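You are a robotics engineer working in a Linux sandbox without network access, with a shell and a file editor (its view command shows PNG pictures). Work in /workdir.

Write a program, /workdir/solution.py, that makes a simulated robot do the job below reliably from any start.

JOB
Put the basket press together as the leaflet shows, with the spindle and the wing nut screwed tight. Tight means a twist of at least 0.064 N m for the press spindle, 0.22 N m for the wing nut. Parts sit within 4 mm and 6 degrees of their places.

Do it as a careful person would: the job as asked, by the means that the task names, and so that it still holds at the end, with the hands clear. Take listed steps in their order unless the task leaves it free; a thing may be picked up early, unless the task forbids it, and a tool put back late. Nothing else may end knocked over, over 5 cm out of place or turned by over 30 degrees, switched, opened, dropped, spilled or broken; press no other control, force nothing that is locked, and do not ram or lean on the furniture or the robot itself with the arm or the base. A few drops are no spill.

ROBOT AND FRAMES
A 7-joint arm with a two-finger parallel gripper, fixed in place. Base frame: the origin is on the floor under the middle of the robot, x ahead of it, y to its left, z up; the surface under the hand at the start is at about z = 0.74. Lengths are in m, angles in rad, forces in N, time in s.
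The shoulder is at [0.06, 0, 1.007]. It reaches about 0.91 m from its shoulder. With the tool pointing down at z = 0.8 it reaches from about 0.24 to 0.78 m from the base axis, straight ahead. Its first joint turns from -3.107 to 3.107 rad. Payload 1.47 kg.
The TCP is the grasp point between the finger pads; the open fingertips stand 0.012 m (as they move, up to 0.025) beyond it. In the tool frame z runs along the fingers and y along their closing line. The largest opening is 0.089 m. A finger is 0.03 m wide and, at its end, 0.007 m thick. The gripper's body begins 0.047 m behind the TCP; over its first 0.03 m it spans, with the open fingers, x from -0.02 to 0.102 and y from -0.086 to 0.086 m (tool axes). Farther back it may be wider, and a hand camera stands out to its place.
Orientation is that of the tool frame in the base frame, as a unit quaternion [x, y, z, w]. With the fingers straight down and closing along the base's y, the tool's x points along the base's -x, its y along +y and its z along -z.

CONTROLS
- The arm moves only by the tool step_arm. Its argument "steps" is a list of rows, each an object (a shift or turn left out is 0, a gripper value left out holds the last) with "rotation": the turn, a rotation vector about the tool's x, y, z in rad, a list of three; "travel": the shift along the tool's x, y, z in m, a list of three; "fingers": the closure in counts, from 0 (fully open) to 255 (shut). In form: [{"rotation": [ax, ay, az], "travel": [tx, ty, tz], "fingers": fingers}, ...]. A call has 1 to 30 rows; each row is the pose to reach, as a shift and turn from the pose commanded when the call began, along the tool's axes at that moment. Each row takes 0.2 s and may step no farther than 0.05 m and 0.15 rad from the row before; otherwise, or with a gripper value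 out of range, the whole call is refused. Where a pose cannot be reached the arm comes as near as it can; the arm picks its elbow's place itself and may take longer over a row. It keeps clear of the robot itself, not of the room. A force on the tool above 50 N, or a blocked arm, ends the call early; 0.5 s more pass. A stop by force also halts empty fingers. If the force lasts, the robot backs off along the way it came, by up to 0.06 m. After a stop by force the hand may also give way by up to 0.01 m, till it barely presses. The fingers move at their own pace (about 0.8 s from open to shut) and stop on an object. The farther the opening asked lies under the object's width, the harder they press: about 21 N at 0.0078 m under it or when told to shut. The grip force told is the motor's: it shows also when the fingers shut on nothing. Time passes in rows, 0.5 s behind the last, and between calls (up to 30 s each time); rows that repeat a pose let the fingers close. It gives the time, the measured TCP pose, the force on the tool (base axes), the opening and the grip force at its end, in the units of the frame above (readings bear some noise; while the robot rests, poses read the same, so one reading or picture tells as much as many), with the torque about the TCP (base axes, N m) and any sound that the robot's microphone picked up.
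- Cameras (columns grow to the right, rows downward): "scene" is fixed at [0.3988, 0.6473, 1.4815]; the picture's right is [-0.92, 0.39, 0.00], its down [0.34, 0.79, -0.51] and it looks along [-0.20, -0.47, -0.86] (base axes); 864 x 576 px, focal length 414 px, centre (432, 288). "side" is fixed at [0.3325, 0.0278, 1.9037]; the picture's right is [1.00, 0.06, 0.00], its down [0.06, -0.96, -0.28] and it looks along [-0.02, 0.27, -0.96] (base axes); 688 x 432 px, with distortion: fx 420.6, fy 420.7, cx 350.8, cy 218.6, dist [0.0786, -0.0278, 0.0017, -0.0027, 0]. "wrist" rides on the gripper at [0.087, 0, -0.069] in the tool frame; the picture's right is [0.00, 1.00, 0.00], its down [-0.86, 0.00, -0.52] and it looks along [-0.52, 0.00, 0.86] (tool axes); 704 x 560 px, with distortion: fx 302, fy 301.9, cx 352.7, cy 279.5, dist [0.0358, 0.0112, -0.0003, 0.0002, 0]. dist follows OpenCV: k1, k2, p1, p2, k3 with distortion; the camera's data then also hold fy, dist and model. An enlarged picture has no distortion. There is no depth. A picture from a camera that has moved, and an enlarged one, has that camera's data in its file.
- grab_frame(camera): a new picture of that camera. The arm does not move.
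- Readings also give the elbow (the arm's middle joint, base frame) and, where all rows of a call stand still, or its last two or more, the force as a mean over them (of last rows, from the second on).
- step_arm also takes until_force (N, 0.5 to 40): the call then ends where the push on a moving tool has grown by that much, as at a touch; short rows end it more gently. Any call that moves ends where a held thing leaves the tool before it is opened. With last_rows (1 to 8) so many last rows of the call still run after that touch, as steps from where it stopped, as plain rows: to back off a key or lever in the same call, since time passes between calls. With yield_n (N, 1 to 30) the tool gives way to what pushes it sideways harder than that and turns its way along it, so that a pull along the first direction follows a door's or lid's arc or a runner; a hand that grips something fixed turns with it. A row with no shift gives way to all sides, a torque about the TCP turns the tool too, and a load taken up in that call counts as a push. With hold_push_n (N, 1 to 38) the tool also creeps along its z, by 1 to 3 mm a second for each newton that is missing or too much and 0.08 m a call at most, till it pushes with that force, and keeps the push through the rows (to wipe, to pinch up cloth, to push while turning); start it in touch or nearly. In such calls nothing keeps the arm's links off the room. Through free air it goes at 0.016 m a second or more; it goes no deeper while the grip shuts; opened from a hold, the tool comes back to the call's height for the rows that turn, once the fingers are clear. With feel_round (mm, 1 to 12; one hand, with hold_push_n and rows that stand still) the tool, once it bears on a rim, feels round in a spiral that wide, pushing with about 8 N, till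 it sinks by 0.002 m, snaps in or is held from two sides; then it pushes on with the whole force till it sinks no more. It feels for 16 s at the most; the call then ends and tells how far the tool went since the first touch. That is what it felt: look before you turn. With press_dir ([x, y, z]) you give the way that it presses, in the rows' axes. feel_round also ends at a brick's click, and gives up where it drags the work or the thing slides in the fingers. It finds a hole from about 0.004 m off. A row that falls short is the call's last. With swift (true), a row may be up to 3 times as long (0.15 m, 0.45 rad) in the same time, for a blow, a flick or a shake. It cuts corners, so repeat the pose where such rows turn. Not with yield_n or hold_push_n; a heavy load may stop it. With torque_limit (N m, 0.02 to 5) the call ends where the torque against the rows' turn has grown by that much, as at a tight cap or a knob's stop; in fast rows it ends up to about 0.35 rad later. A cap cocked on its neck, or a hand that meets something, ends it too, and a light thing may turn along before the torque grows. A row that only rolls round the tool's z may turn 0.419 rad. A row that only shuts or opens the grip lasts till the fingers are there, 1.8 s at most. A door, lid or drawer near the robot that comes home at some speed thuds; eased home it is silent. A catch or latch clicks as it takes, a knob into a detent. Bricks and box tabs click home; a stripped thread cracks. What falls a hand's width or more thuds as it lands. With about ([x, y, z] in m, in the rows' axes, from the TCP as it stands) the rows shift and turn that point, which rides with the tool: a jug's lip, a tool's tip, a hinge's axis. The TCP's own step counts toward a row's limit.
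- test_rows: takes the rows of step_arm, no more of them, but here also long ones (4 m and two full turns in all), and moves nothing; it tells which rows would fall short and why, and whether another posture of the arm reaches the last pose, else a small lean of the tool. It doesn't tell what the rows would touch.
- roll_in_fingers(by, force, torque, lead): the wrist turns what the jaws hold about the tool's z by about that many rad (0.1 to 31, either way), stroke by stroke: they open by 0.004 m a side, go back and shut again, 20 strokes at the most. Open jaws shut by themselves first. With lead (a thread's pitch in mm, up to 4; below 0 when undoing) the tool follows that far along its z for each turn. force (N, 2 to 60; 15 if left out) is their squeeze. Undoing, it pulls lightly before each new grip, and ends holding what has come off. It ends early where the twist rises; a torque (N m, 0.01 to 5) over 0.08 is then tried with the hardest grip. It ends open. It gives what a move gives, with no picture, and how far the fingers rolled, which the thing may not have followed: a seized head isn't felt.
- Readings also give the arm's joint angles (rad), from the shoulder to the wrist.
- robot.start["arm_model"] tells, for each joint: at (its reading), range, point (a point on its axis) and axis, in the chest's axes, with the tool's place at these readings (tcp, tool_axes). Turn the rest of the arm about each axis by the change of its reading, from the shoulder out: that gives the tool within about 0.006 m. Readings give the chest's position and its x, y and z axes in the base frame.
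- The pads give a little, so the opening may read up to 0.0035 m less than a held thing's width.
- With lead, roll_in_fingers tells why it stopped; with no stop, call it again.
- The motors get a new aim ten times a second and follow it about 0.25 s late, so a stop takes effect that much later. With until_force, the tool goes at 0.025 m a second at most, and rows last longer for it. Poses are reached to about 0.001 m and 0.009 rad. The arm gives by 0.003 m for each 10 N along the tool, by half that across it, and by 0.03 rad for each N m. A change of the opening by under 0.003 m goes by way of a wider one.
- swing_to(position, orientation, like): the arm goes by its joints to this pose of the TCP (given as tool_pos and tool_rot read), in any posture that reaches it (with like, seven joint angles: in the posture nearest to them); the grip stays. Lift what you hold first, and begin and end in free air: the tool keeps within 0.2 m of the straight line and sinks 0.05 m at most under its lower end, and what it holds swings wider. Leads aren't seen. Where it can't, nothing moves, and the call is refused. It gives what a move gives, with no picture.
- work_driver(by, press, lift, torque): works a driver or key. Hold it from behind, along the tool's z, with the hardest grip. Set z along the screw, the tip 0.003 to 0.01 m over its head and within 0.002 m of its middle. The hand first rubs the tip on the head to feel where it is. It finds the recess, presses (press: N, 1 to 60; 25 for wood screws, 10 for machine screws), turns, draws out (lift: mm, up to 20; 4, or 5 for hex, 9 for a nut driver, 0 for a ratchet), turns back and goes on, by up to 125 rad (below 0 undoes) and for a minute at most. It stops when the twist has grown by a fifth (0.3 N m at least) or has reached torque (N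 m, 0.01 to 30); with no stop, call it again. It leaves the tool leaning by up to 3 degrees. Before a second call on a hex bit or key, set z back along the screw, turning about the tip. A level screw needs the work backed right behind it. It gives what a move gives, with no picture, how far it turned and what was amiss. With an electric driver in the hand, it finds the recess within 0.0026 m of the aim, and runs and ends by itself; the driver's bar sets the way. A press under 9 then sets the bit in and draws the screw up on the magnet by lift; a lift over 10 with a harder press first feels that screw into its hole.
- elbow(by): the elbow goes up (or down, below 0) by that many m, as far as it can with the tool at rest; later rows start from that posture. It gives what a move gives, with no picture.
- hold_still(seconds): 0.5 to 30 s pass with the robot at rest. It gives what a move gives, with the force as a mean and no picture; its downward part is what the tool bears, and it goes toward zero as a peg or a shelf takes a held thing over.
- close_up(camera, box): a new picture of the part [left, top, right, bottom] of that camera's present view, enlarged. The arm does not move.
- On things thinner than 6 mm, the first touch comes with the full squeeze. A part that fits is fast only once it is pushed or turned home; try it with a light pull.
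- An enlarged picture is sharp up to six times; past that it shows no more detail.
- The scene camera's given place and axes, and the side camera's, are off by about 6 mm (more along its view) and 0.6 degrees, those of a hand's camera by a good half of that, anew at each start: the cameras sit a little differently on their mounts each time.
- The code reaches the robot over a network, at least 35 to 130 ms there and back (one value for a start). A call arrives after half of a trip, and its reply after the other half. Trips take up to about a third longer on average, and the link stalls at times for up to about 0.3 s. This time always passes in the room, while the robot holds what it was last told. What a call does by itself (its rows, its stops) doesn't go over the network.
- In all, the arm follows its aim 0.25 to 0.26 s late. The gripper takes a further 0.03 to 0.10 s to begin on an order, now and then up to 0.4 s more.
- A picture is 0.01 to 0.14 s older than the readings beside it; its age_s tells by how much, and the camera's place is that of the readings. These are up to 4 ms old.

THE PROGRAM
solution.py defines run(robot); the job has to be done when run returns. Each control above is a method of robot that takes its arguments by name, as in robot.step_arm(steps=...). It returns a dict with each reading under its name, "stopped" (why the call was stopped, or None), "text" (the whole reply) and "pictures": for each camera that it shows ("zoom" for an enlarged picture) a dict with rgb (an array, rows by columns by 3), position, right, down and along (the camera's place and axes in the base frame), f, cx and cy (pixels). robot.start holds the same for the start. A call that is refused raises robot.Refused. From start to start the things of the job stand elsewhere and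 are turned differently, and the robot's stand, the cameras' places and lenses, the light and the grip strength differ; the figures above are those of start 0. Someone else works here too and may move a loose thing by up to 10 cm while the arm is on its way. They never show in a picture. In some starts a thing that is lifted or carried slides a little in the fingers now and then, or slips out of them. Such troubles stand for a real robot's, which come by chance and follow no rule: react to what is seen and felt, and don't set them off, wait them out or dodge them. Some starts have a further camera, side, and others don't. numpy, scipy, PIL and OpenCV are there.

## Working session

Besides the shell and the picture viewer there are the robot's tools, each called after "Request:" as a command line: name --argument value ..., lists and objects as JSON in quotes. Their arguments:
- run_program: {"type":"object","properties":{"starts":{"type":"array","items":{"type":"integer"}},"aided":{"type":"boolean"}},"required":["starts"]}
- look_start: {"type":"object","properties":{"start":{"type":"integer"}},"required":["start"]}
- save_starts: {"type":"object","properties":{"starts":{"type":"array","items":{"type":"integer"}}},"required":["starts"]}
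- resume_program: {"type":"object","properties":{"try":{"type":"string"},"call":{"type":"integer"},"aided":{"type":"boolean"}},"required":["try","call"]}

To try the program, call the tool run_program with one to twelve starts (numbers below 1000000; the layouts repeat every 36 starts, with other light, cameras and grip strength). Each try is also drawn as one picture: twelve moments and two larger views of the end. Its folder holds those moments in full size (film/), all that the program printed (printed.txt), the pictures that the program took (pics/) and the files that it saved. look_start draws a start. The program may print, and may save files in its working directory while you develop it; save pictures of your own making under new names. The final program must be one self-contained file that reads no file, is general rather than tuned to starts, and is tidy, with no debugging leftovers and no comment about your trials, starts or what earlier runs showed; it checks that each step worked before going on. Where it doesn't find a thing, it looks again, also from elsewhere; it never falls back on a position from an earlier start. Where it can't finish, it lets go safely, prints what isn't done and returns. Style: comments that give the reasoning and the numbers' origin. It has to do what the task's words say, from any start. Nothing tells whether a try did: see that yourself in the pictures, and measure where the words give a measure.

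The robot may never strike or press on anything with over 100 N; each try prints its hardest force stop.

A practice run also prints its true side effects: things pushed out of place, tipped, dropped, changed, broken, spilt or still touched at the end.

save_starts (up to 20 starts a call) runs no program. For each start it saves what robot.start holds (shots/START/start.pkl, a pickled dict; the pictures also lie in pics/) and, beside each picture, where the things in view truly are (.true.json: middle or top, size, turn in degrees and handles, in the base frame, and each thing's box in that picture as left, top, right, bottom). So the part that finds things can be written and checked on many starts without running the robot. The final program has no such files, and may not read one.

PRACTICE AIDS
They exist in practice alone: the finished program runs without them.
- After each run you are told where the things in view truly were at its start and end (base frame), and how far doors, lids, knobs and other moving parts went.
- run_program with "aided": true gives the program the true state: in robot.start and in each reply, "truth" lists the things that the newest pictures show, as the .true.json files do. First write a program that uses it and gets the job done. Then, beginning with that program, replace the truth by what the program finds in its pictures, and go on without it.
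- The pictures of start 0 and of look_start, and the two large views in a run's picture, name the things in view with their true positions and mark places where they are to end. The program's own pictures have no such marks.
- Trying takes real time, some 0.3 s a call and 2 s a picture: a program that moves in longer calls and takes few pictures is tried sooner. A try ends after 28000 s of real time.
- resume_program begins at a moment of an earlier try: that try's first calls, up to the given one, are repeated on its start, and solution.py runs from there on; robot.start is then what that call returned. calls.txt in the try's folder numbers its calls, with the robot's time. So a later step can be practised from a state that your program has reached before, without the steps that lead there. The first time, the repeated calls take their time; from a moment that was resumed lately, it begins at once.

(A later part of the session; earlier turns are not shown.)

View /workdir/dev/leaf.png

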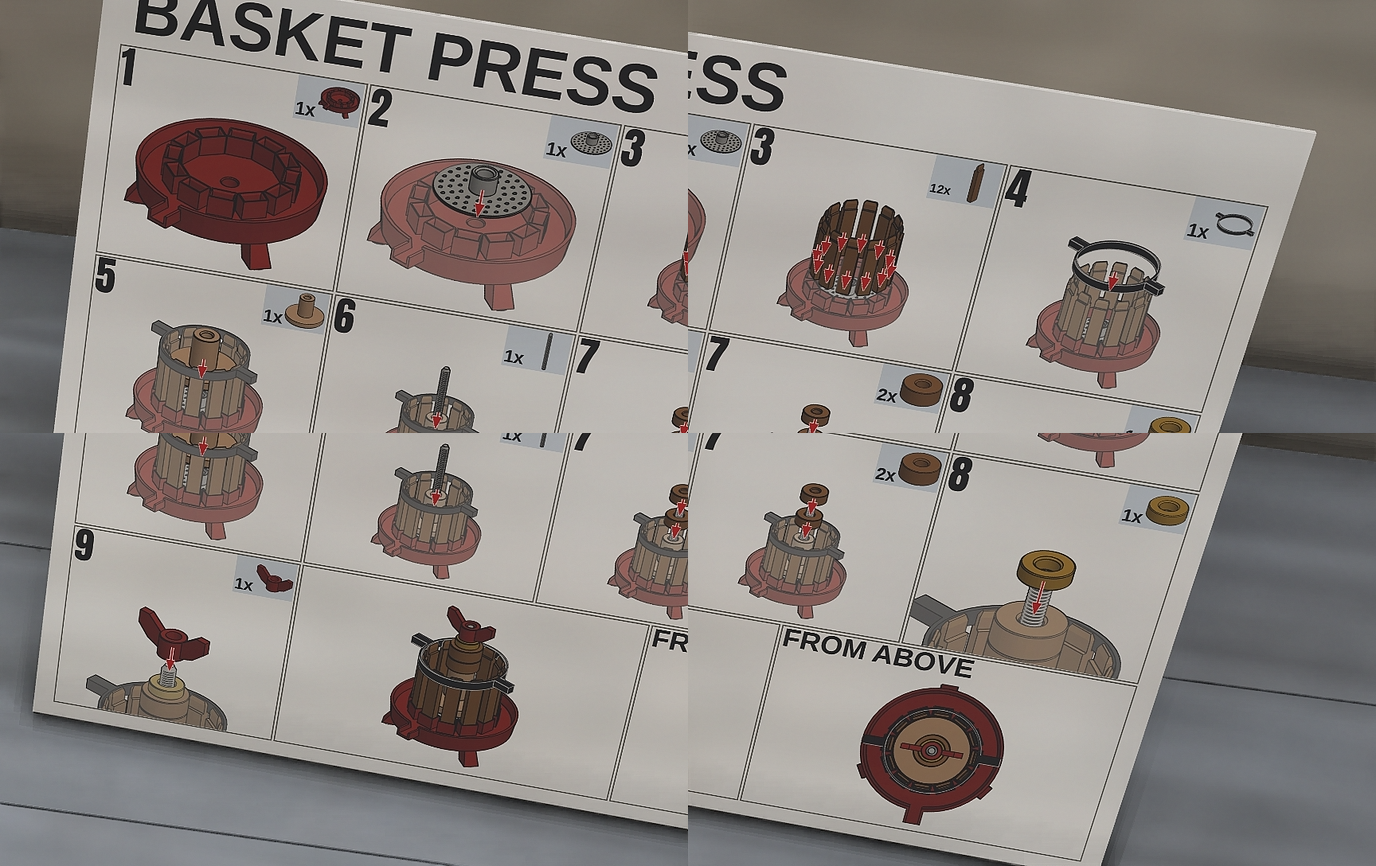

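```bash
cd /workdir; wc -l dev/src/*; cat dev/src/00* dev/src/10_geometry.py dev/src/20_parts.py 2>/dev/null
```

```text
  173 dev/src/10_geometry.py
  223 dev/src/20_parts.py
  251 dev/src/30_vision.py
  165 dev/src/40_bench.py
  122 dev/src/50_arm.py
  164 dev/src/60_plan.py
  456 dev/src/70_job.py
 1554 total
import collections
import copy
import functools
import itertools

import cv2
import numpy as np
from scipy.ndimage import distance_transform_edt, gaussian_filter1d, map_coordinates
from scipy.optimize import least_squares
from scipy.spatial.transform import Rotation

PI = np.pi
UP = np.array([0.0, 0.0, 1.0])


# ---------------------------------------------------------------------------
# Poses (4 x 4 matrices) and solids
# ---------------------------------------------------------------------------

def turn(axis, angle):
    """Rotation matrix about the x (0), y (1) or z (2) axis."""
    return Rotation.from_rotvec(np.eye(3)[axis] * angle).as_matrix()


def pose(p=(0, 0, 0), R=np.eye(3)):
    T = np.eye(4)
    T[:3, :3], T[:3, 3] = R, p
    return T


def upright(p, yaw=0.0):
    return pose(p, turn(2, yaw))


def spin(angle):
    return upright((0, 0, 0), angle)


def shifted(T, by):
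    return pose(T[:3, 3] + by, T[:3, :3])


def inverse(T):
    return pose(-T[:3, :3].T @ T[:3, 3], T[:3, :3].T)


def apply(T, points):
    return np.asarray(points) @ T[:3, :3].T + T[:3, 3]


def rotvec(R):
    return Rotation.from_matrix(R[:3, :3]).as_rotvec()


def yaw_of(T):
    return np.arctan2(T[1, 0] - T[0, 1], T[0, 0] + T[1, 1])


def lean_of(T):
    return np.arccos(np.clip(T[2, 2], -1, 1))


def wrap(angle, period=2 * PI):
    return (angle + period / 2) % period - period / 2


def level(angle):
    """Level unit vector with this heading."""
    return np.array([np.cos(angle), np.sin(angle), 0.0])


def length(v):
    return np.linalg.norm(v, axis=-1)


def apart(A, B):
    """Level distance between two poses."""
    return length(A[:2, 3] - B[:2, 3])


def ramp(x, low, high):
    return np.clip((x - low) / (high - low), 0, 1)


CUBE = np.array(list(itertools.product((-1, 1), repeat=3)))
DRUM = np.array([level(k * PI / 8) + z * UP for k in range(16) for z in (-1, 1)])


class Solids:
    """A set of boxes and tubes, for clearances and for what hides what.

    Each has a pose, three half sizes and, for a tube, the radius of the middle of its wall (below 0
    for a box); the first half size of a tube is half its wall. skin holds points on the surfaces.
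    """

    def __init__(self, poses=(), halves=(), radii=(), skin=()):
        self.poses, self.halves = np.reshape(poses, (-1, 4, 4)), np.reshape(halves, (-1, 3))
        self.radii, self.skin = np.reshape(radii, -1), np.reshape(skin, (-1, 3))

    def __add__(self, other):
        return joined([self, other])

    def at(self, T):
        return Solids(T @ self.poses, self.halves, self.radii, apply(T, self.skin))

    def near(self, points, within):
        """Those solids that may come within this distance of the points."""
        centres = self.poses[:, :3, 3]
        sizes = self.halves + np.maximum(self.radii, 0)[:, None] * [1, 1, 0]
        spans = np.einsum('nij,nj->ni', abs(self.poses[:, :3, :3]), sizes) + within
        keep = ((centres + spans > points.min(0)) & (centres - spans < points.max(0))).all(1)
        return Solids(self.poses[keep], self.halves[keep], self.radii[keep])

    def distance(self, points):
        """Distance of each point from the nearest solid, below 0 inside one."""
        local = self.poses[:, :3, :3].transpose(0, 2, 1) @ (points.T - self.poses[:, :3, 3:])
        tubes = self.radii >= 0
        local[tubes, 0] = np.sqrt(local[tubes, 0] ** 2 + local[tubes, 1] ** 2) - self.radii[tubes, None]
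        local[tubes, 1] = 0
        out = abs(local) - self.halves[..., None]
        return (np.sqrt((np.maximum(out, 0) ** 2).sum(1)) + np.minimum(out.max(1), 0)).min(0, initial=1)

    def gap(self, other, most=0.03):
        """The least distance from another set, or most if it is more."""
        for one, points in ((self, other.skin), (other, self.skin)):
            if len(one.skin):
                points = points[((points > one.skin.min(0) - most) & (points < one.skin.max(0) + most)).all(1)]
                if len(points):
                    most = min(most, one.near(points, most).distance(points).min())
        return most

    def hide(self, points, eye):
        """Which of the points can't be seen from eye: each ray is walked in steps that skip no solid."""
        solids = self.near(np.vstack([points, eye]), 0)
        spans = length(eye - points)
        rays = (eye - points) / spans[:, None]
        gone = np.full(len(points), 0.002)
        hidden = np.zeros(len(points), bool)
        for _ in range(40):
            live = ~hidden & (gone < spans)
            gap = solids.distance(points[live] + gone[live, None] * rays[live])
            hidden[live] = gap < -0.0002
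            gone[live] += np.maximum(gap, 0.0015)
        return hidden

    def corners(self):
        """For each solid, the points that span its hull."""
        for T, half, radius in zip(self.poses, self.halves, self.radii):
            yield apply(T, CUBE * half if radius < 0 else DRUM * [radius + half[0], radius + half[0], half[2]])


def joined(sets):
    sets = [Solids(), *sets]
    return Solids(*(np.concatenate([getattr(one, name) for one in sets])
                    for name in ('poses', 'halves', 'radii', 'skin')))


def spaced(low, high, pitch=0.012):
    return np.linspace(low, high, int(np.ceil((high - low) / pitch)) + 1)


def box(xs, ys, zs):
    """A box between these bounds; a single number stands for minus and plus that."""
    bounds = np.array([(-b, b) if np.isscalar(b) else sorted(b) for b in (xs, ys, zs)])
    grid = np.array(list(itertools.product(*(spaced(*pair) for pair in bounds))))
    return Solids(pose(bounds.mean(1)), np.ptp(bounds, axis=1) / 2, -1, grid[(grid[..., None] == bounds).any((1, 2))])


def tube(radius, bottom, top, bore=0.0):
    wall = (radius - bore) / 2 if bore else radius
    skin = [r * level(angle) + z * UP for r in spaced(bore, radius) for z in spaced(bottom, top)
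            if r == radius or z in (bottom, top) for angle in np.linspace(0, 2 * PI, int(r * 600) + 6)]
    return Solids(pose((bottom + top) / 2 * UP), (wall, wall, (top - bottom) / 2), radius - wall, skin)


# ---------------------------------------------------------------------------
# The kit. Sizes were measured in enlarged pictures; each part's origin is the middle of its
# underside, with z up as the leaflet shows it.
# ---------------------------------------------------------------------------

TABLE = 0.74                       # as the task gives it; the calibration corrects what is seen of it
FLOOR = 0.045                      # of the pan, above the table
SOCKET_RING, SOCKET_TOP = 0.062, 0.067
STAVE_SHOULDER, STAVE_TOP = 0.094, 0.110
RACK_FLOOR, RACK_TOP = 0.006, 0.028
RACK_HOLES = [(0.046 * (i - 2.5), y) for i in range(6) for y in (-0.032, 0.032)]
STAND_FLOOR, STAND_TOP = 0.004, 0.040
SPINDLE_LENGTH = 0.196
BORE = 0.0088                      # radius of the holes that go over the spindle, under their chamfers
ROUNDED = 0.0007                   # by so much a rounded corner shifts the edge that one sees
PITCH = 0.003                      # of the spindle's thread
SPINDLE_LOOSE, SPINDLE_HOME = 0.0403, 0.0293       # the height of its foot in the pan, set in and screwed down
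NUT_LOOSE = 0.2103                 # the height of the wing nut where the thread begins


def circle(radius, z, ridge=False):
    """Samples of an edge: a row for each, with its place, its direction and whether it is a bright line."""
    angles = np.linspace(0, 2 * PI, int(np.clip(radius * 1500, 20, 100)), endpoint=False)
    c, s, one = np.cos(angles), np.sin(angles), np.ones_like(angles)
    return np.c_[radius * c, radius * s, z * one, -s, c, 0 * one, ridge * one]


def line(*corners, pitch=0.004, ridge=False):
    """Samples of the straight edges from corner to corner."""
    rows = []
    for a, b in zip(np.array(corners[:-1], float), np.array(corners[1:], float)):
        count = max(2, int(length(b - a) / pitch))
        for share in np.arange(1, count + 1) / (count + 1):
            rows.append(np.r_[a + share * (b - a), (b - a) / length(b - a), ridge])
    return np.array(rows)


def frame(x, y, z, **how):
    return line((-x, -y, z), (x, -y, z), (x, y, z), (-x, y, z), (-x, -y, z), **how)


def posts(x, y, bottom, top, **how):
    return np.vstack([line((i, j, bottom), (i, j, top), **how) for i in (-x, x) for j in (-y, y)])


def moved(edges, T):
    return np.c_[apply(T, edges[:, :3]), edges[:, 3:6] @ T[:3, :3].T, edges[:, 6]]


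def both_ways(edges):
    return np.vstack([edges, moved(edges, spin(PI))])


class Shape:
    """A part's solids and edges, and how to spot it: by its colour at the height of its main face.

    flanks are round walls (radius, bottom, top), whose outline depends on the view; period is the
    turn after which the part looks the same (0: it is round).
    """

    def __init__(self, solids, edges, colour, face, flanks=(), period=0.0):
        self.solids, self.edges = solids, np.vstack(edges)
        self.colour, self.face, self.flanks, self.period = colour, face, flanks, period
        self.radius, self.height = length(solids.skin[:, :2]).max(), solids.skin[:, 2].max()

    def edges_from(self, eye):
        edges = [self.edges]
        for radius, bottom, top in self.flanks:
            aside = np.arccos(min(1, radius / length(eye[:2])))
            for angle in np.arctan2(eye[1], eye[0]) + np.array([aside, -aside]):
                foot = radius * level(angle)
                edges.append(line(foot + bottom * UP, foot + top * UP))
        return np.vstack(edges)


def socket_pose(k):
    """Of a stave in socket k, in the pan's frame, whose x points along the spout."""
    return spin(k * PI / 6) @ upright((SOCKET_RING, 0, FLOOR), PI / 2)


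def ring_shape(radius, height, colour):
    return Shape(tube(radius, 0, height),
                 [circle(radius, height - ROUNDED), circle(radius, ROUNDED), circle(BORE, height - 0.0018)],
                 colour, height, [(radius, 0, height)])


PAN = Shape(
    tube(0.098, 0, FLOOR - 0.002) + tube(0.1, 0.04, 0.059, bore=0.0958) + box((0.1, 0.124), 0.012, (0, 0.056))
    + tube(0.0708, 0.04, SOCKET_TOP - 0.001, bore=0.0535),
    [circle(0.1, 0.059), circle(0.0958, 0.059), circle(0.0083, FLOOR - 0.001)]
    + [moved(frame(0.0132, 0.0082, SOCKET_TOP - FLOOR, pitch=0.006, ridge=True), socket_pose(k)) for k in range(12)],
    'red', 0.055, period=2 * PI)
DISC = Shape(
    tube(0.051, 0, 0.003) + tube(0.014, 0, 0.024),
    [circle(0.051, 0.003), circle(0.014, 0.024 - ROUNDED), circle(BORE, 0.022)], 'bright', 0.003, [(0.014, 0.003, 0.024)])
FOLLOWER = Shape(
    tube(0.054, 0, 0.016) + tube(0.021, 0, 0.074),
    [circle(0.054, 0.016), circle(0.054, ROUNDED), circle(0.021, 0.074 - ROUNDED), circle(BORE, 0.072)],
    'wood', 0.016, [(0.021, 0.016, 0.074)])
BLOCK = ring_shape(0.026, 0.022, 'brown')
WASHER = ring_shape(0.019, 0.012, 'yellow')
HOOP = Shape(
    tube(0.069, 0, 0.015, bore=0.066) + box((0.069, 0.098), 0.007, (0.002, 0.013))
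    + box((-0.098, -0.069), 0.007, (0.002, 0.013)),
    [circle(radius, z) for radius in (0.066, 0.069) for z in (0, 0.015)]
    + [both_ways(line((0.07, -0.007, z), (0.098, -0.007, z), (0.098, 0.007, z), (0.07, 0.007, z), pitch=0.003))
       for z in (0.002, 0.013)],
    'dark', 0.008, period=PI)
WING = [(0.015, 0.024), (0.032, 0.04), (0.044, 0.04), (0.044, 0.028)]       # a wing's back, from the hub outward
NUT = Shape(
    tube(0.015, 0, 0.026) + box(0.03, 0.004, (0.008, 0.024)) + box((0.032, 0.044), 0.004, (0.026, 0.04))
    + box((-0.044, -0.032), 0.004, (0.026, 0.04)),
    [circle(0.015, 0.026 - ROUNDED), circle(0.0084, 0.026), circle(0.015, ROUNDED)]
    + [both_ways(line(*[(x, y, z) for x, z in WING], pitch=0.003)) for y in (-0.004, 0.004)]
    + [both_ways(line((0.044, -0.004, 0.04), (0.044, 0.004, 0.04), pitch=0.002))],
    'red', 0.028, [(0.015, 0, 0.026)], period=PI)
STAVE = Shape(      # the foot is chamfered for 3 mm, the tenon for its last 6 mm
    box(0.011, 0.006, (0.003, STAVE_SHOULDER)) + box(0.011, 0.0025, (STAVE_SHOULDER, 0.104))
    + box(0.009, 0.001, (0, STAVE_TOP)),
    [posts(0.011, 0.006, 0.003, STAVE_SHOULDER, pitch=0.006), frame(0.011, 0.006, 0.003, pitch=0.002),
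     frame(0.011, 0.006, STAVE_SHOULDER, pitch=0.003), frame(0.009, 0.001, STAVE_TOP, pitch=0.004)]
    + [line((0.011 * i, 0.0025 * j, STAVE_SHOULDER), (0.011 * i, 0.0025 * j, 0.104), (0.009 * i, 0.001 * j, STAVE_TOP),
            pitch=0.002) for i in (-1, 1) for j in (-1, 1)],
    'brown', STAVE_SHOULDER, period=PI)
RACK = Shape(
    box(0.143, 0.055, (0, RACK_TOP)),
    [frame(0.143, 0.055, z, pitch=0.008) for z in (0, RACK_TOP)], 'wood', RACK_TOP, period=PI)
STAND = Shape(
    box(0.04, 0.04, (0, STAND_TOP)),
    [frame(0.04, 0.04, 0), frame(0.04, 0.04, STAND_TOP), posts(0.04, 0.04, 0, STAND_TOP)],
    'wood', STAND_TOP, period=PI / 2)
SPINDLE = Shape(
    tube(0.008, 0.006, SPINDLE_LENGTH - 0.006) + tube(0.005, 0, SPINDLE_LENGTH),
    [circle(0.005, SPINDLE_LENGTH), circle(0.005, 0)], 'bright', SPINDLE_LENGTH,
    [(0.008, 0.006, SPINDLE_LENGTH - 0.006)])


# ---------------------------------------------------------------------------
# The hand and the arm
# ---------------------------------------------------------------------------

SHOULDER = np.array([0.06, 0.0, 1.007])
OPEN = 0.089
FLIP = np.diag([1.0, -1.0, -1.0])
# The wrist camera in the tool frame, as the task gives it: its axes are right, down and along.
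MOUNT = pose((0.0867, 0, -0.0693), np.array([[0, 1, 0], [-0.8556, 0, -0.5176], [-0.5176, 0, 0.8556]]).T)
PICTURE, FOCUS = (704, 560), 302
# From arm_model: the wrist's centre lies so far behind the TCP and so far aside; the two links' lengths.
WRIST_BACK, WRIST_ASIDE, UPPER_ARM, FOREARM = 0.247, 0.076, 0.298, 0.351


def fingertip(width):
    """How far the fingertips stand beyond the TCP: they ride on links of 55 mm (12 mm open, 25 mm shut)."""
    return np.sqrt(0.055 ** 2 - (0.0355 - (OPEN - width) / 2) ** 2) - 0.030


@functools.lru_cache(None)
def finger_solids(width):
    """Pad, back of the finger and linkage on both sides, in the tool frame."""
    tip = fingertip(width)
    return joined(box(half, (side * width / 2, side * (width / 2 + thick)), (tip - front, tip - back))
                  for side in (-1, 1) for half, thick, front, back in
                  ((0.015, 0.007, 0, 0.02), (0.015, 0.013, 0.02, 0.038), (0.018, 0.034, 0.038, 0.07)))


PALM = box((-0.02, 0.04), 0.06, (-0.047, -0.09))
# The palm, the camera with its bracket, the gripper's body with the housing on its back, and the wrist.
HAND = (PALM + box((0.04, 0.108), 0.05, (-0.047, -0.105)) + box((-0.065, 0.045), 0.055, (-0.09, -0.15))
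        + tube(0.05, -0.29, -0.15))


def hand_pose(p, yaw, tilt=0.0):
    """Fingers down, the camera on the side that yaw points to; a tilt swings the fingertips that way."""
    return pose(p, turn(2, yaw) @ FLIP @ turn(1, tilt))


def polar(p):
    """Distance and heading of a point from the arm's first axis."""
    return length(p[:2] - SHOULDER[:2]), np.arctan2(p[1] - SHOULDER[1], p[0] - SHOULDER[0])


def cartesian(distance, heading, z):
    return SHOULDER * [1, 1, 0] + distance * level(heading) + z * UP


def wrist_of(T):
    behind = T[:3, 3] - WRIST_BACK * T[:3, 2]
    out = behind - SHOULDER
    out -= (out @ T[:3, 2]) * T[:3, 2]
    return behind - WRIST_ASIDE * out / length(out)


def slack(T):
    """How much farther the arm could stretch at this pose."""
    return UPPER_ARM + FOREARM - length(wrist_of(T) - SHOULDER)


def forearm_line(T):
    """Points along the forearm, with the elbow up."""
    wrist = wrist_of(T)
    span = min(length(wrist - SHOULDER), UPPER_ARM + FOREARM - 1e-6)
    along = (wrist - SHOULDER) / length(wrist - SHOULDER)
    across = UP - along[2] * along
    ahead = (span ** 2 + UPPER_ARM ** 2 - FOREARM ** 2) / (2 * span)
    elbow = SHOULDER + ahead * along + np.sqrt(max(0, UPPER_ARM ** 2 - ahead ** 2)) * across / length(across)
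    return np.linspace(wrist, elbow, 12)


def roll_of(T):
    """How far the hand is turned against the arm, anticlockwise from above; 0 with the camera outward."""
    return wrap(yaw_of(T[:3, :3] @ FLIP) - polar(T[:3, 3])[1])


def to_joint_like(T):
    """A pose as distance, heading, height, roll and lean: straight lines in these suit the arm."""
    (distance, heading), roll = polar(T[:3, 3]), roll_of(T)
    return np.r_[distance, heading, T[2, 3], roll, rotvec(turn(2, -heading - roll) @ T[:3, :3] @ FLIP)]


def from_joint_like(c):
    return pose(cartesian(*c[:3]), turn(2, c[1] + c[3]) @ Rotation.from_rotvec(c[4:]).as_matrix() @ FLIP)
```

```bash
cd /workdir; cat dev/src/30_vision.py dev/src/40_bench.py
```

```text
# ---------------------------------------------------------------------------
# Seeing: colours say roughly where a part is, its edges say exactly
# ---------------------------------------------------------------------------

FAINT = 0.012      # the weakest edge that counts, in log brightness a pixel: some three times the grain


class View:
    """A picture of the wrist camera. error (shift, turn) is how the camera really sits on its mount."""

    def __init__(self, picture, width, error):
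        axes = np.array([picture['right'], picture['down'], picture['along']]).T
        self.told = pose(picture['position'], Rotation.from_matrix(axes).as_matrix())
        self.tool = self.told @ inverse(MOUNT)
        self.f = picture['f']
        self.centre = np.array([picture['cx'], picture['cy']]) - 0.5
        self.size = np.array(picture['rgb'].shape[1::-1])
        self.hand = (finger_solids(round(width, 3)) + PALM).at(self.tool)
        # Logarithms make the light's strength and cast mere offsets; the 10 calms the grain in dark places.
        self.rgb = cv2.GaussianBlur(picture['rgb'].astype('f4'), (0, 0), 0.8) + 10
        red, green, blue = np.log(self.rgb).transpose(2, 0, 1)
        self.image = np.dstack([(red + green + blue) / 3, red - green, green - blue])
        self.slopes, self.colours = {}, None
        self.correct(error)

    def correct(self, error):
        self.camera = self.told @ pose(error[:3], Rotation.from_rotvec(error[3:]).as_matrix())
        self.eye = self.camera[:3, 3]

    def pixels(self, points):
        local = (points - self.eye) @ self.camera[:3, :3]
        return local[..., :2] / np.maximum(local[..., 2:], 1e-3) * self.f + self.centre

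    def shows(self, pixels):
        return ((pixels > 3) & (pixels < self.size - 4)).all(-1)

    def scale(self, point):
        """Pixels to the metre at this point."""
        return self.f / max(0.03, (point - self.eye) @ self.camera[:3, 2])

    def normals(self, edges):
        along = self.pixels(edges[..., :3] + 1e-4 * edges[..., 3:6]) - self.pixels(edges[..., :3])
        return along[..., ::-1] * [-1, 1] / (length(along)[..., None] + 1e-12)

    def slope(self, octave):
        """The structure tensor (xx, xy, yy) of the picture, blurred by 2 ** octave pixels."""
        if octave not in self.slopes:
            image = cv2.GaussianBlur(self.image, (0, 0), 2.0 ** octave)
            down, right = np.gradient(image * 2.0 ** octave, axis=(0, 1))
            tensor = np.dstack([(right * right).sum(2), (right * down).sum(2), (down * down).sum(2)])
            self.slopes[octave] = cv2.GaussianBlur(tensor, (0, 0), 0.7 * 2.0 ** octave)
        return self.slopes[octave]

    def mask(self, solids, grown):
        """The pixels that these solids cover, and so many more all round."""
        mask = np.zeros(self.size[::-1], 'u1')
        for corners in solids.corners():
            if ((corners - self.eye) @ self.camera[:3, 2]).min() > 0:
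                cv2.fillConvexPoly(mask, cv2.convexHull(np.clip(self.pixels(corners), -1e4, 1e4).astype('i4')), 1)
        return cv2.dilate(mask, np.ones((2 * grown + 1,) * 2)) > 0


def sample(image, pixels):
    """The image at these pixels (an array with one or two leading axes), 0 outside."""
    grid = np.atleast_3d(pixels.astype('f4').T).T if pixels.ndim < 3 else pixels.astype('f4')
    values = cv2.remap(image, np.ascontiguousarray(grid), None, cv2.INTER_LINEAR)
    return values.reshape(pixels.shape[:-1] + image.shape[2:])


def seen_edges(shape, T, view, others):
    """The part's edges (in its own frame) that the view shows when it stands at T."""
    edges = shape.edges_from(apply(inverse(T), view.eye))
    edges = edges[view.shows(view.pixels(apply(T, edges[:, :3])))]
    if not len(edges):
        return edges
    return edges[~(shape.solids.at(T) + others + view.hand).hide(apply(T, edges[:, :3]), view.eye)]


def edges_in(views, shape, T, others):
    """Pairs of a view and the edges that it shows, for the views that show any."""
    seen = [(view, seen_edges(shape, T, view, others)) for view in views]
    return [(view, edges) for view, edges in seen if len(edges)]


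def find_edges(view, edges, within):
    """For each edge sample, the offset (pixels, along its normal) and strength of the picture's edge there."""
    pixels, normals = view.pixels(edges[:, :3]), view.normals(edges)
    steps = np.arange(-within - 3, within + 3.01, 0.5)
    across = pixels[:, None] + steps[:, None] * normals[:, None]
    along = normals[:, None, ::-1] * [-1, 1]
    # Plain values here: on logarithms a blurred edge would seem shifted to its dark side.
    profile = sum(sample(view.rgb, across + k * along) for k in (-1.5, 0, 1.5))
    profile /= profile.mean(1, keepdims=True) + 1e-6
    light = profile.mean(2)
    strength = length(np.gradient(np.dstack([light, 1.5 * np.diff(profile)]), 0.5, axis=1))
    ridge = gaussian_filter1d(light, 1.5, axis=1) - gaussian_filter1d(light, 4, axis=1)
    strength = np.where(edges[:, 6:] > 0, np.maximum(ridge, 0), strength)
    left, middle, right = strength[:, :-2], strength[:, 1:-1], strength[:, 2:]
    steps = steps[1:-1]
    peaks = (middle >= left) & (middle >= right) & (abs(steps) <= within)
    best = (np.sqrt(middle) * peaks * np.exp(-0.5 * (steps / within) ** 2)).argmax(1)[:, None]
    a, b, c, peak = (np.take_along_axis(x, best, 1)[:, 0] for x in (left, middle, right, peaks))
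    offset = steps[best[:, 0]] + 0.5 * np.clip(0.5 * (a - c) / (a - 2 * b + c - 1e-9), -1, 1)
    return pixels + offset[:, None] * normals, normals, b * peak * view.shows(pixels)


def nudged(T, step, frame):
    """T shifted and turned by step: six numbers, along and about the axes of frame."""
    return frame @ pose(step[:3], Rotation.from_rotvec(step[3:6]).as_matrix()) @ inverse(frame) @ T


def agreement(view, edges, shifts, octave):
    """For each shift and edge sample, how well the picture has an edge of that direction there (-1 to 1).

    It saturates, so a faint edge counts nearly as a strong one, and grain or clutter gives 0 on average.
    """
    xx, xy, yy = sample(view.slope(octave), view.pixels(edges[None, :, :3] + shifts[:, None])).transpose(2, 0, 1)
    x, y = view.normals(edges).T
    return (2 * (x * x * xx + 2 * x * y * xy + y * y * yy) - xx - yy) / (xx + yy + (2 * FAINT) ** 2)


def search(shape, T, views, others, ranges, frame=None, step=0.002):
    """Try all poses on a grid within ranges (six numbers) of T; the one whose edges lie best on the pictures'."""
    frame = pose(T[:3, 3]) if frame is None else frame
    extent = apply(inverse(frame) @ T, shape.edges[:, :3])
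    levers = [1, 1, 1] + [length(np.cross(axis, extent)).max() for axis in np.eye(3)]
    grids = [np.linspace(-r, r, 2 * int(np.ceil(r * lever / step)) + 1) for r, lever in zip(ranges, levers)]
    shifts = np.array(list(itertools.product(*grids[:3]))) @ frame[:3, :3].T
    seen = [(view, edges[::1 + len(edges) // 400]) for view, edges in edges_in(views, shape, T, others)]
    best, best_score = T, 0
    for turns in itertools.product(*grids[3:]):
        turned, score = nudged(T, np.r_[0, 0, 0, turns], frame), np.zeros(len(shifts))
        for view, edges in seen:
            octave = int(np.clip(np.round(np.log2(0.6 * step * view.scale(T[:3, 3]))), 0, 3))
            score += agreement(view, moved(edges, turned), shifts, octave).sum(1)
        if score.max() > best_score:
            best, best_score = shifted(turned, shifts[score.argmax()]), score.max()
    return best


def support_of(seen, T):
    """How well the pictures bear out the edges seen of a part at T: 0 for none, 1 for all of them."""
    scores = [agreement(view, moved(edges, T), np.zeros((1, 3)), int(view.scale(T[:3, 3]) > 2500))[0]
              for view, edges in seen]
    return sum(score.sum() for score in scores) / max(25, sum(map(len, scores)))


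def refine(shape, T, views, others, free, frame=None, within=0.003, error=None):
    """Fit the part's edges to the pictures. free says how far each of the pose's six numbers may well be off.

    Returns the pose and its support. With error
    (changed in place), the camera's seat on its mount is fitted too.
    """
    frame = pose(T[:3, 3]) if frame is None else frame
    spreads = np.r_[free, [0.005] * 3 + [0.01] * 3] if error is not None else np.array(free, float)
    used = np.flatnonzero(spreads)
    total = np.zeros(len(spreads))

    def misses(step, found):
        if error is not None:
            for view in views:
                view.correct(error + step[6:])
        moved_to = nudged(T, step, frame)
        return np.concatenate([((view.pixels(apply(moved_to, edges[:, :3])) - pixels) * normals).sum(1)
                               for (view, edges), (pixels, normals, _) in zip(seen, found)])

    for share in (1, 0.7, 0.5, 0.35, 0.25, 0.2, 0.2):
        if share in (1, 0.5):
            seen = edges_in(views, shape, T, others)
        if not seen:
            return T, 0.0
        widths = [max(1.5, share * within * view.scale(T[:3, 3])) for view, _ in seen]
        found = [find_edges(view, moved(edges, T), width) for (view, edges), width in zip(seen, widths)]
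        strong = np.concatenate([strength > FAINT for _, _, strength in found])
        width = np.concatenate([np.full(len(edges), w) for (_, edges), w in zip(seen, widths)])
        miss = misses(0 * total, found)
        slopes = np.array([(misses(1e-6 * np.eye(len(total))[i], found) - miss) / 1e-6 for i in used]).T
        prior = np.diag(4 / spreads[used] ** 2)      # neighbouring samples err alike, so each counts for less
        step = np.zeros(len(total))
        for _ in range(5):
            weights = strong / (1 + ((miss + slopes @ step[used]) / (0.35 * width)) ** 2)
            step[used] = -np.linalg.solve(slopes.T @ (slopes * weights[:, None]) + prior,
                                          slopes.T @ (weights * miss) + prior @ total[used])
        T, total = nudged(T, step, frame), total + step
        if error is not None:
            error += step[6:]
    return T, support_of(seen, T)


def colours_of(view, table):
    """How much each pixel looks like each of the kit's colours, from its tint against the table's.

    In log(R/G), log(G/B) from the table's: red paint (0.5 and up, 0.1), brass (0.2, 0.5 and up), oak
    (0.35, 0.4), pale wood (0.19, 0.2), floor and leaflet (0.12, 0.12 at most), steel (0, 0).
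    """
    if view.colours is None:
        light, a, b = (view.image - np.r_[0, table].astype('f4')).transpose(2, 0, 1)
        hand = view.mask(view.hand, 4)
        tint = np.maximum(abs(a), abs(b))
        grey = ((tint < 0.04) & ~hand).astype('f4')
        grey *= abs(light - np.median(light[grey > 0] if grey.any() else light)) < 0.3
        span = (view.size // 8 | 1).tolist()
        lighter = light - cv2.blur(light * grey, span) / (cv2.blur(grey, span) + 1e-6)
        red, yellow = ramp(a - b, 0.18, 0.3), ramp(b - a, 0.14, 0.26)
        warm = np.minimum(a, b) * (1 - red) * (1 - yellow)
        view.colours = dict(
            seen=~hand, red=red, yellow=yellow, wood=ramp(warm, 0.115, 0.15), brown=ramp(warm, 0.21, 0.27),
            bright=ramp(lighter, 0.06, 0.16) * ramp(-tint, -0.13, -0.09),
            dark=ramp(-lighter, 0.1, 0.4) * ramp(-tint, -0.13, -0.09),
            bare=ramp(-tint, -0.06, -0.04) * (abs(lighter) < 0.25))
        view.colours = {name: (values * ~hand).astype('f4') for name, values in view.colours.items()}
    return view.colours


CELL = 0.003       # of the maps of the table
MAP_X, MAP_Y = np.arange(-0.3, 1.15, CELL), np.arange(-1.0, 1.1, CELL)     # all that the arm could reach in front


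def map_of(views, table, colour, z, hiding):
    """The mean of a colour over the views, on the level plane at z, where the hiding solids don't cover it."""
    points = np.dstack(np.meshgrid(MAP_X, MAP_Y, [z], indexing='ij')).reshape(len(MAP_X), len(MAP_Y), 3)
    total, count = 0, 0
    for view in views:
        colours = colours_of(view, table)
        seen = colours['seen'] * ~view.mask(hiding, 3)
        values = sample(np.dstack([colours[colour] * seen, seen]), view.pixels(points))
        total, count = total + values[..., 0], count + values[..., 1]
    return total / np.maximum(count, 0.5)


def candidates(shape, views, table, hiding, count=4):
    """Poses at which the part's colour fills its outline and stops there: (score, pose), the best first."""
    colour = map_of(views, table, shape.colour, TABLE + shape.face, hiding)
    steps = np.arange(-int(shape.radius / CELL) - 8, int(shape.radius / CELL) + 9) * CELL
    cells = np.array(list(itertools.product(steps, steps, [0])))
    flat = Solids(shape.solids.poses, shape.solids.halves + UP, shape.solids.radii)
    yaws = np.arange(0, shape.period, max(0.1, 0.008 / shape.radius)) if 0 < shape.period <= PI else [0.0]
    scores = []
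    for yaw in yaws:
        gap = flat.at(spin(yaw)).distance(cells).reshape(len(steps), -1)
        inside, around = gap < 0.001, (gap > 0.007) & (gap < 0.02)
        scores.append(cv2.filter2D(colour, -1, inside / inside.sum() - around / around.sum()))
    score, turned = np.max(scores, 0), np.argmax(scores, 0)
    found = []
    while len(found) < count and score.max() > 0.2:
        i, j = np.unravel_index(score.argmax(), score.shape)
        found.append((score[i, j], upright((MAP_X[i], MAP_Y[j], TABLE), yaws[turned[i, j]])))
        score[np.hypot(MAP_X[:, None] - MAP_X[i], MAP_Y - MAP_Y[j]) < min(shape.radius + 0.01, 0.07)] = 0
    return found


# ---------------------------------------------------------------------------
# What stands where
# ---------------------------------------------------------------------------

class Thing:
    """A part, the rack or the stand. seat is its pose in its base (a thing, the arm, or None for the table)."""

    def __init__(self, name, shape):
        self.name, self.shape = name, shape
        self.base = self.seat = None

    @property
    def known(self):
        return self.seat is not None and (not isinstance(self.base, Thing) or self.base.known)

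    @property
    def pose(self):
        return self.seat if self.base is None else self.base.pose @ self.seat

    def put(self, seat, base=None):
        self.seat, self.base = seat, base


SURE = 0.5         # support above which a part is there: parts give 0.6 to 0.9, clutter up to about 0.45
VOXEL = 5 * CELL


class Bench:
    """All that is known of the table: the kit, and the room that other things take up."""

    def __init__(self):
        self.pan, self.rack, self.stand = Thing('pan', PAN), Thing('rack', RACK), Thing('stand', STAND)
        self.disc, self.hoop = Thing('drain disc', DISC), Thing('hoop', HOOP)
        self.follower, self.spindle = Thing('follower', FOLLOWER), Thing('spindle', SPINDLE)
        self.washer, self.nut = Thing('washer', WASHER), Thing('wing nut', NUT)
        self.blocks = [Thing('block', BLOCK) for _ in range(2)]
        self.staves = [Thing('stave', STAVE) for _ in RACK_HOLES]
        for stave, hole in zip(self.staves, RACK_HOLES):
            stave.put(pose((*hole, RACK_FLOOR)), self.rack)
        self.spindle.put(pose(STAND_FLOOR * UP), self.stand)
        # Large things first: once they are found, their colour can't be taken for a smaller one's.
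        self.things = [self.pan, self.rack, self.follower, self.stand, self.hoop, self.disc, self.nut, self.washer,
                       *self.blocks, self.spindle, *self.staves]
        self.tint = self.table = self.room = None

    def within(self, thing):
        return [other for other in self.things if other.base is thing]

    def solids(self, *but):
        return joined(thing.shape.solids.at(thing.pose) for thing in self.things
                      if thing.known and thing not in but and thing.base not in but)

    def whole(self, thing):
        """The shape of a thing with all that it holds."""
        shape = copy.copy(thing.shape)
        for part in self.within(thing):
            shape.solids = shape.solids + part.shape.solids.at(part.seat)
            shape.edges = np.vstack([shape.edges, moved(part.shape.edges, part.seat)])
            shape.flanks = [*shape.flanks, *[(radius, bottom + part.seat[2, 3], top + part.seat[2, 3])
                                             for radius, bottom, top in part.shape.flanks]]
        return shape

    def fit(self, thing, T, views, within, rise=0.0):
        """The best pose near T of a thing that stands on the table, and its support."""
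        shape, others = self.whole(thing), self.solids(thing)
        seen = edges_in(views, shape, T, others)
        views = [view for view, _ in sorted(seen, key=lambda pair: -len(pair[1]) * pair[0].scale(T[:3, 3]))[:3]]
        turns = min(within / shape.radius, shape.period / 2)
        T = search(shape, T, views, others, [within, within, 0, 0, 0, turns])
        if rise:
            T = search(shape, T, views, others, [0.006, 0.006, rise, 0, 0, 0])
        return refine(shape, T, views, others, [0.004, 0.004, rise, 0, 0, turns])

    def fit_held(self, thing, view):
        """The pose of a held part, and its support. Between the pads it can only slide and turn."""
        T, shape, others = view.tool @ thing.seat, thing.shape, self.solids(thing)
        jaws = upright(view.tool[:3, 3], np.arctan2(view.tool[1, 1], view.tool[0, 1]) - PI / 2)
        # It slides downward. A slide toward the camera would hardly show, so none is looked for.
        slid = search(shape, T, [view], others, [0, 0, 0.04, 0, 0.3, 0], jaws, 0.002)
        slid = search(shape, slid, [view], others, [0, 0, 0.004, 0, 0.04, 0], jaws, 0.001)
        fits = [refine(shape, start, [view], others, [0.001, 0.001, 0.003, 0.01, 0.05, 0.01], jaws, 0.002)
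                for start in (T, slid)]
        return fits[int(fits[1][1] > fits[0][1] + 0.03)]

    def by_spout(self, T, views):
        """The pan looks the same every 30 degrees but for its spout: turn T to where that shows red."""
        spout = list(itertools.product((0.112, 0.118), (-0.008, 0, 0.008), [0.052]))
        return max((T @ spin(k * PI / 6) for k in range(12)), key=lambda T: sum(
            sample(colours_of(view, self.tint)['red'], view.pixels(apply(T, spout))).sum() for view in views))

    def spot(self, thing, views):
        """Look for a thing all over these views. Sets its pose and tells whether it was found."""
        others, best = self.solids(thing), 0
        for score, T in candidates(thing.shape, views, self.tint, others):
            T, support = self.fit(thing, T, views, 0.01)
            if thing is self.pan:
                T = search(PAN, T, views, others, [0.002, 0.002, 0, 0, 0, PI / 12])
                T, support = self.fit(thing, self.by_spout(T, views), views, 0.004)
            if support > SURE and support + score > best and others.gap(thing.shape.solids.at(T)) > -0.004:
                best = support + score
                thing.put(T)
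        return best > 0

    def calibrate(self, views):
        """How the camera sits on its mount: so that views from all sides agree on the pan."""
        first, marks = self.pan.pose, PAN.edges[::12, :3]
        fits = [(view, *self.fit(self.pan, first, [view], 0.02, rise=0.016)) for view in views]
        fits = [(view, view.pixels(apply(T, marks))) for view, T, support in fits if support > SURE]
        if len(fits) < 4:
            return None

        def placed(x):
            return first @ upright((x[6], x[7], 0), x[8])

        def misses(x):
            for view in views:
                view.correct(x[:6])
            return np.concatenate([view.pixels(apply(placed(x), marks)) - pixels for view, pixels in fits]).ravel()

        x = least_squares(misses, np.zeros(9), x_scale=0.01, loss='soft_l1').x
        error = x[:6].copy()
        T, support = refine(PAN, placed(x), [view for view, _ in fits], Solids(), [0.003, 0.003, 0, 0, 0, 0.03],
                            error=error)
        for view in views:
            view.correct(error)
        self.pan.put(self.by_spout(T, views))
        return error if support > SURE else None

    def take_tint(self, views):
        """The table's tint, from all round the pan."""
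        around = apply(self.pan.pose, np.vstack([circle(radius, 0)[:, :3] for radius in (0.14, 0.16, 0.18)]))
        pixels = [(view, view.pixels(around)) for view in views]
        self.tint = np.median(np.vstack([sample(view.image, u)[view.shows(u), 1:] for view, u in pixels]), 0)
        for view in views:
            view.colours = None

    def map_room(self, views):
        """Whatever stands on the table and is no part of the kit: the room through which no view sees either."""
        kit = self.solids()
        heights = TABLE + np.arange(0.005, 0.45, VOXEL)
        voxels = np.stack(np.meshgrid(MAP_X[::5], MAP_Y[::5], heights, indexing='ij'), -1)
        free, seen = False, False
        for view in views:
            colours = colours_of(view, self.tint)
            table = cv2.medianBlur((colours['bare'] > 0.5).astype('u1'), 9)      # drops seams and grain
            clear = np.maximum(table, view.mask(kit, int(0.012 * view.scale(self.pan.pose[:3, 3]))) * colours['seen'])
            pixels = view.pixels(voxels.reshape(len(voxels), -1, 3))
            free = free | (sample(clear.astype('f4'), pixels) > 0.5).reshape(voxels.shape[:3])
            seen = seen | (sample(colours['seen'], view.pixels(voxels[:, :, 0])) > 0.5)
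        bare = map_of(views, self.tint, 'bare', TABLE, kit)[::5, ::5] > 0.5
        _, labels = cv2.connectedComponents(cv2.morphologyEx(bare.astype('u1'), cv2.MORPH_OPEN, np.ones((3, 3))))
        cells = np.argwhere(labels == np.bincount(labels[labels > 0]).argmax())
        top = np.zeros(bare.shape, 'u1')
        cv2.fillConvexPoly(top, cv2.boxPoints(cv2.minAreaRect(cells[:, ::-1].astype('f4'))).round().astype('i4'), 1)
        # The outermost 4 cm are left out, lest the floor beyond the edge be taken for a thing on the table.
        taken = np.logical_and.accumulate(~free, 2) & (seen & (distance_transform_edt(top) * VOXEL > 0.04))[..., None]
        self.room = (distance_transform_edt(~taken) - 0.5) * VOXEL
        self.table = distance_transform_edt(top * free[..., 0]) * VOXEL

    def room_at(self, points):
        """How far these points are from things that are no part of the kit."""
        return map_coordinates(self.room, ((points - [MAP_X[0], MAP_Y[0], TABLE + 0.005]) / VOXEL).T,
                               order=1, mode='nearest')
```

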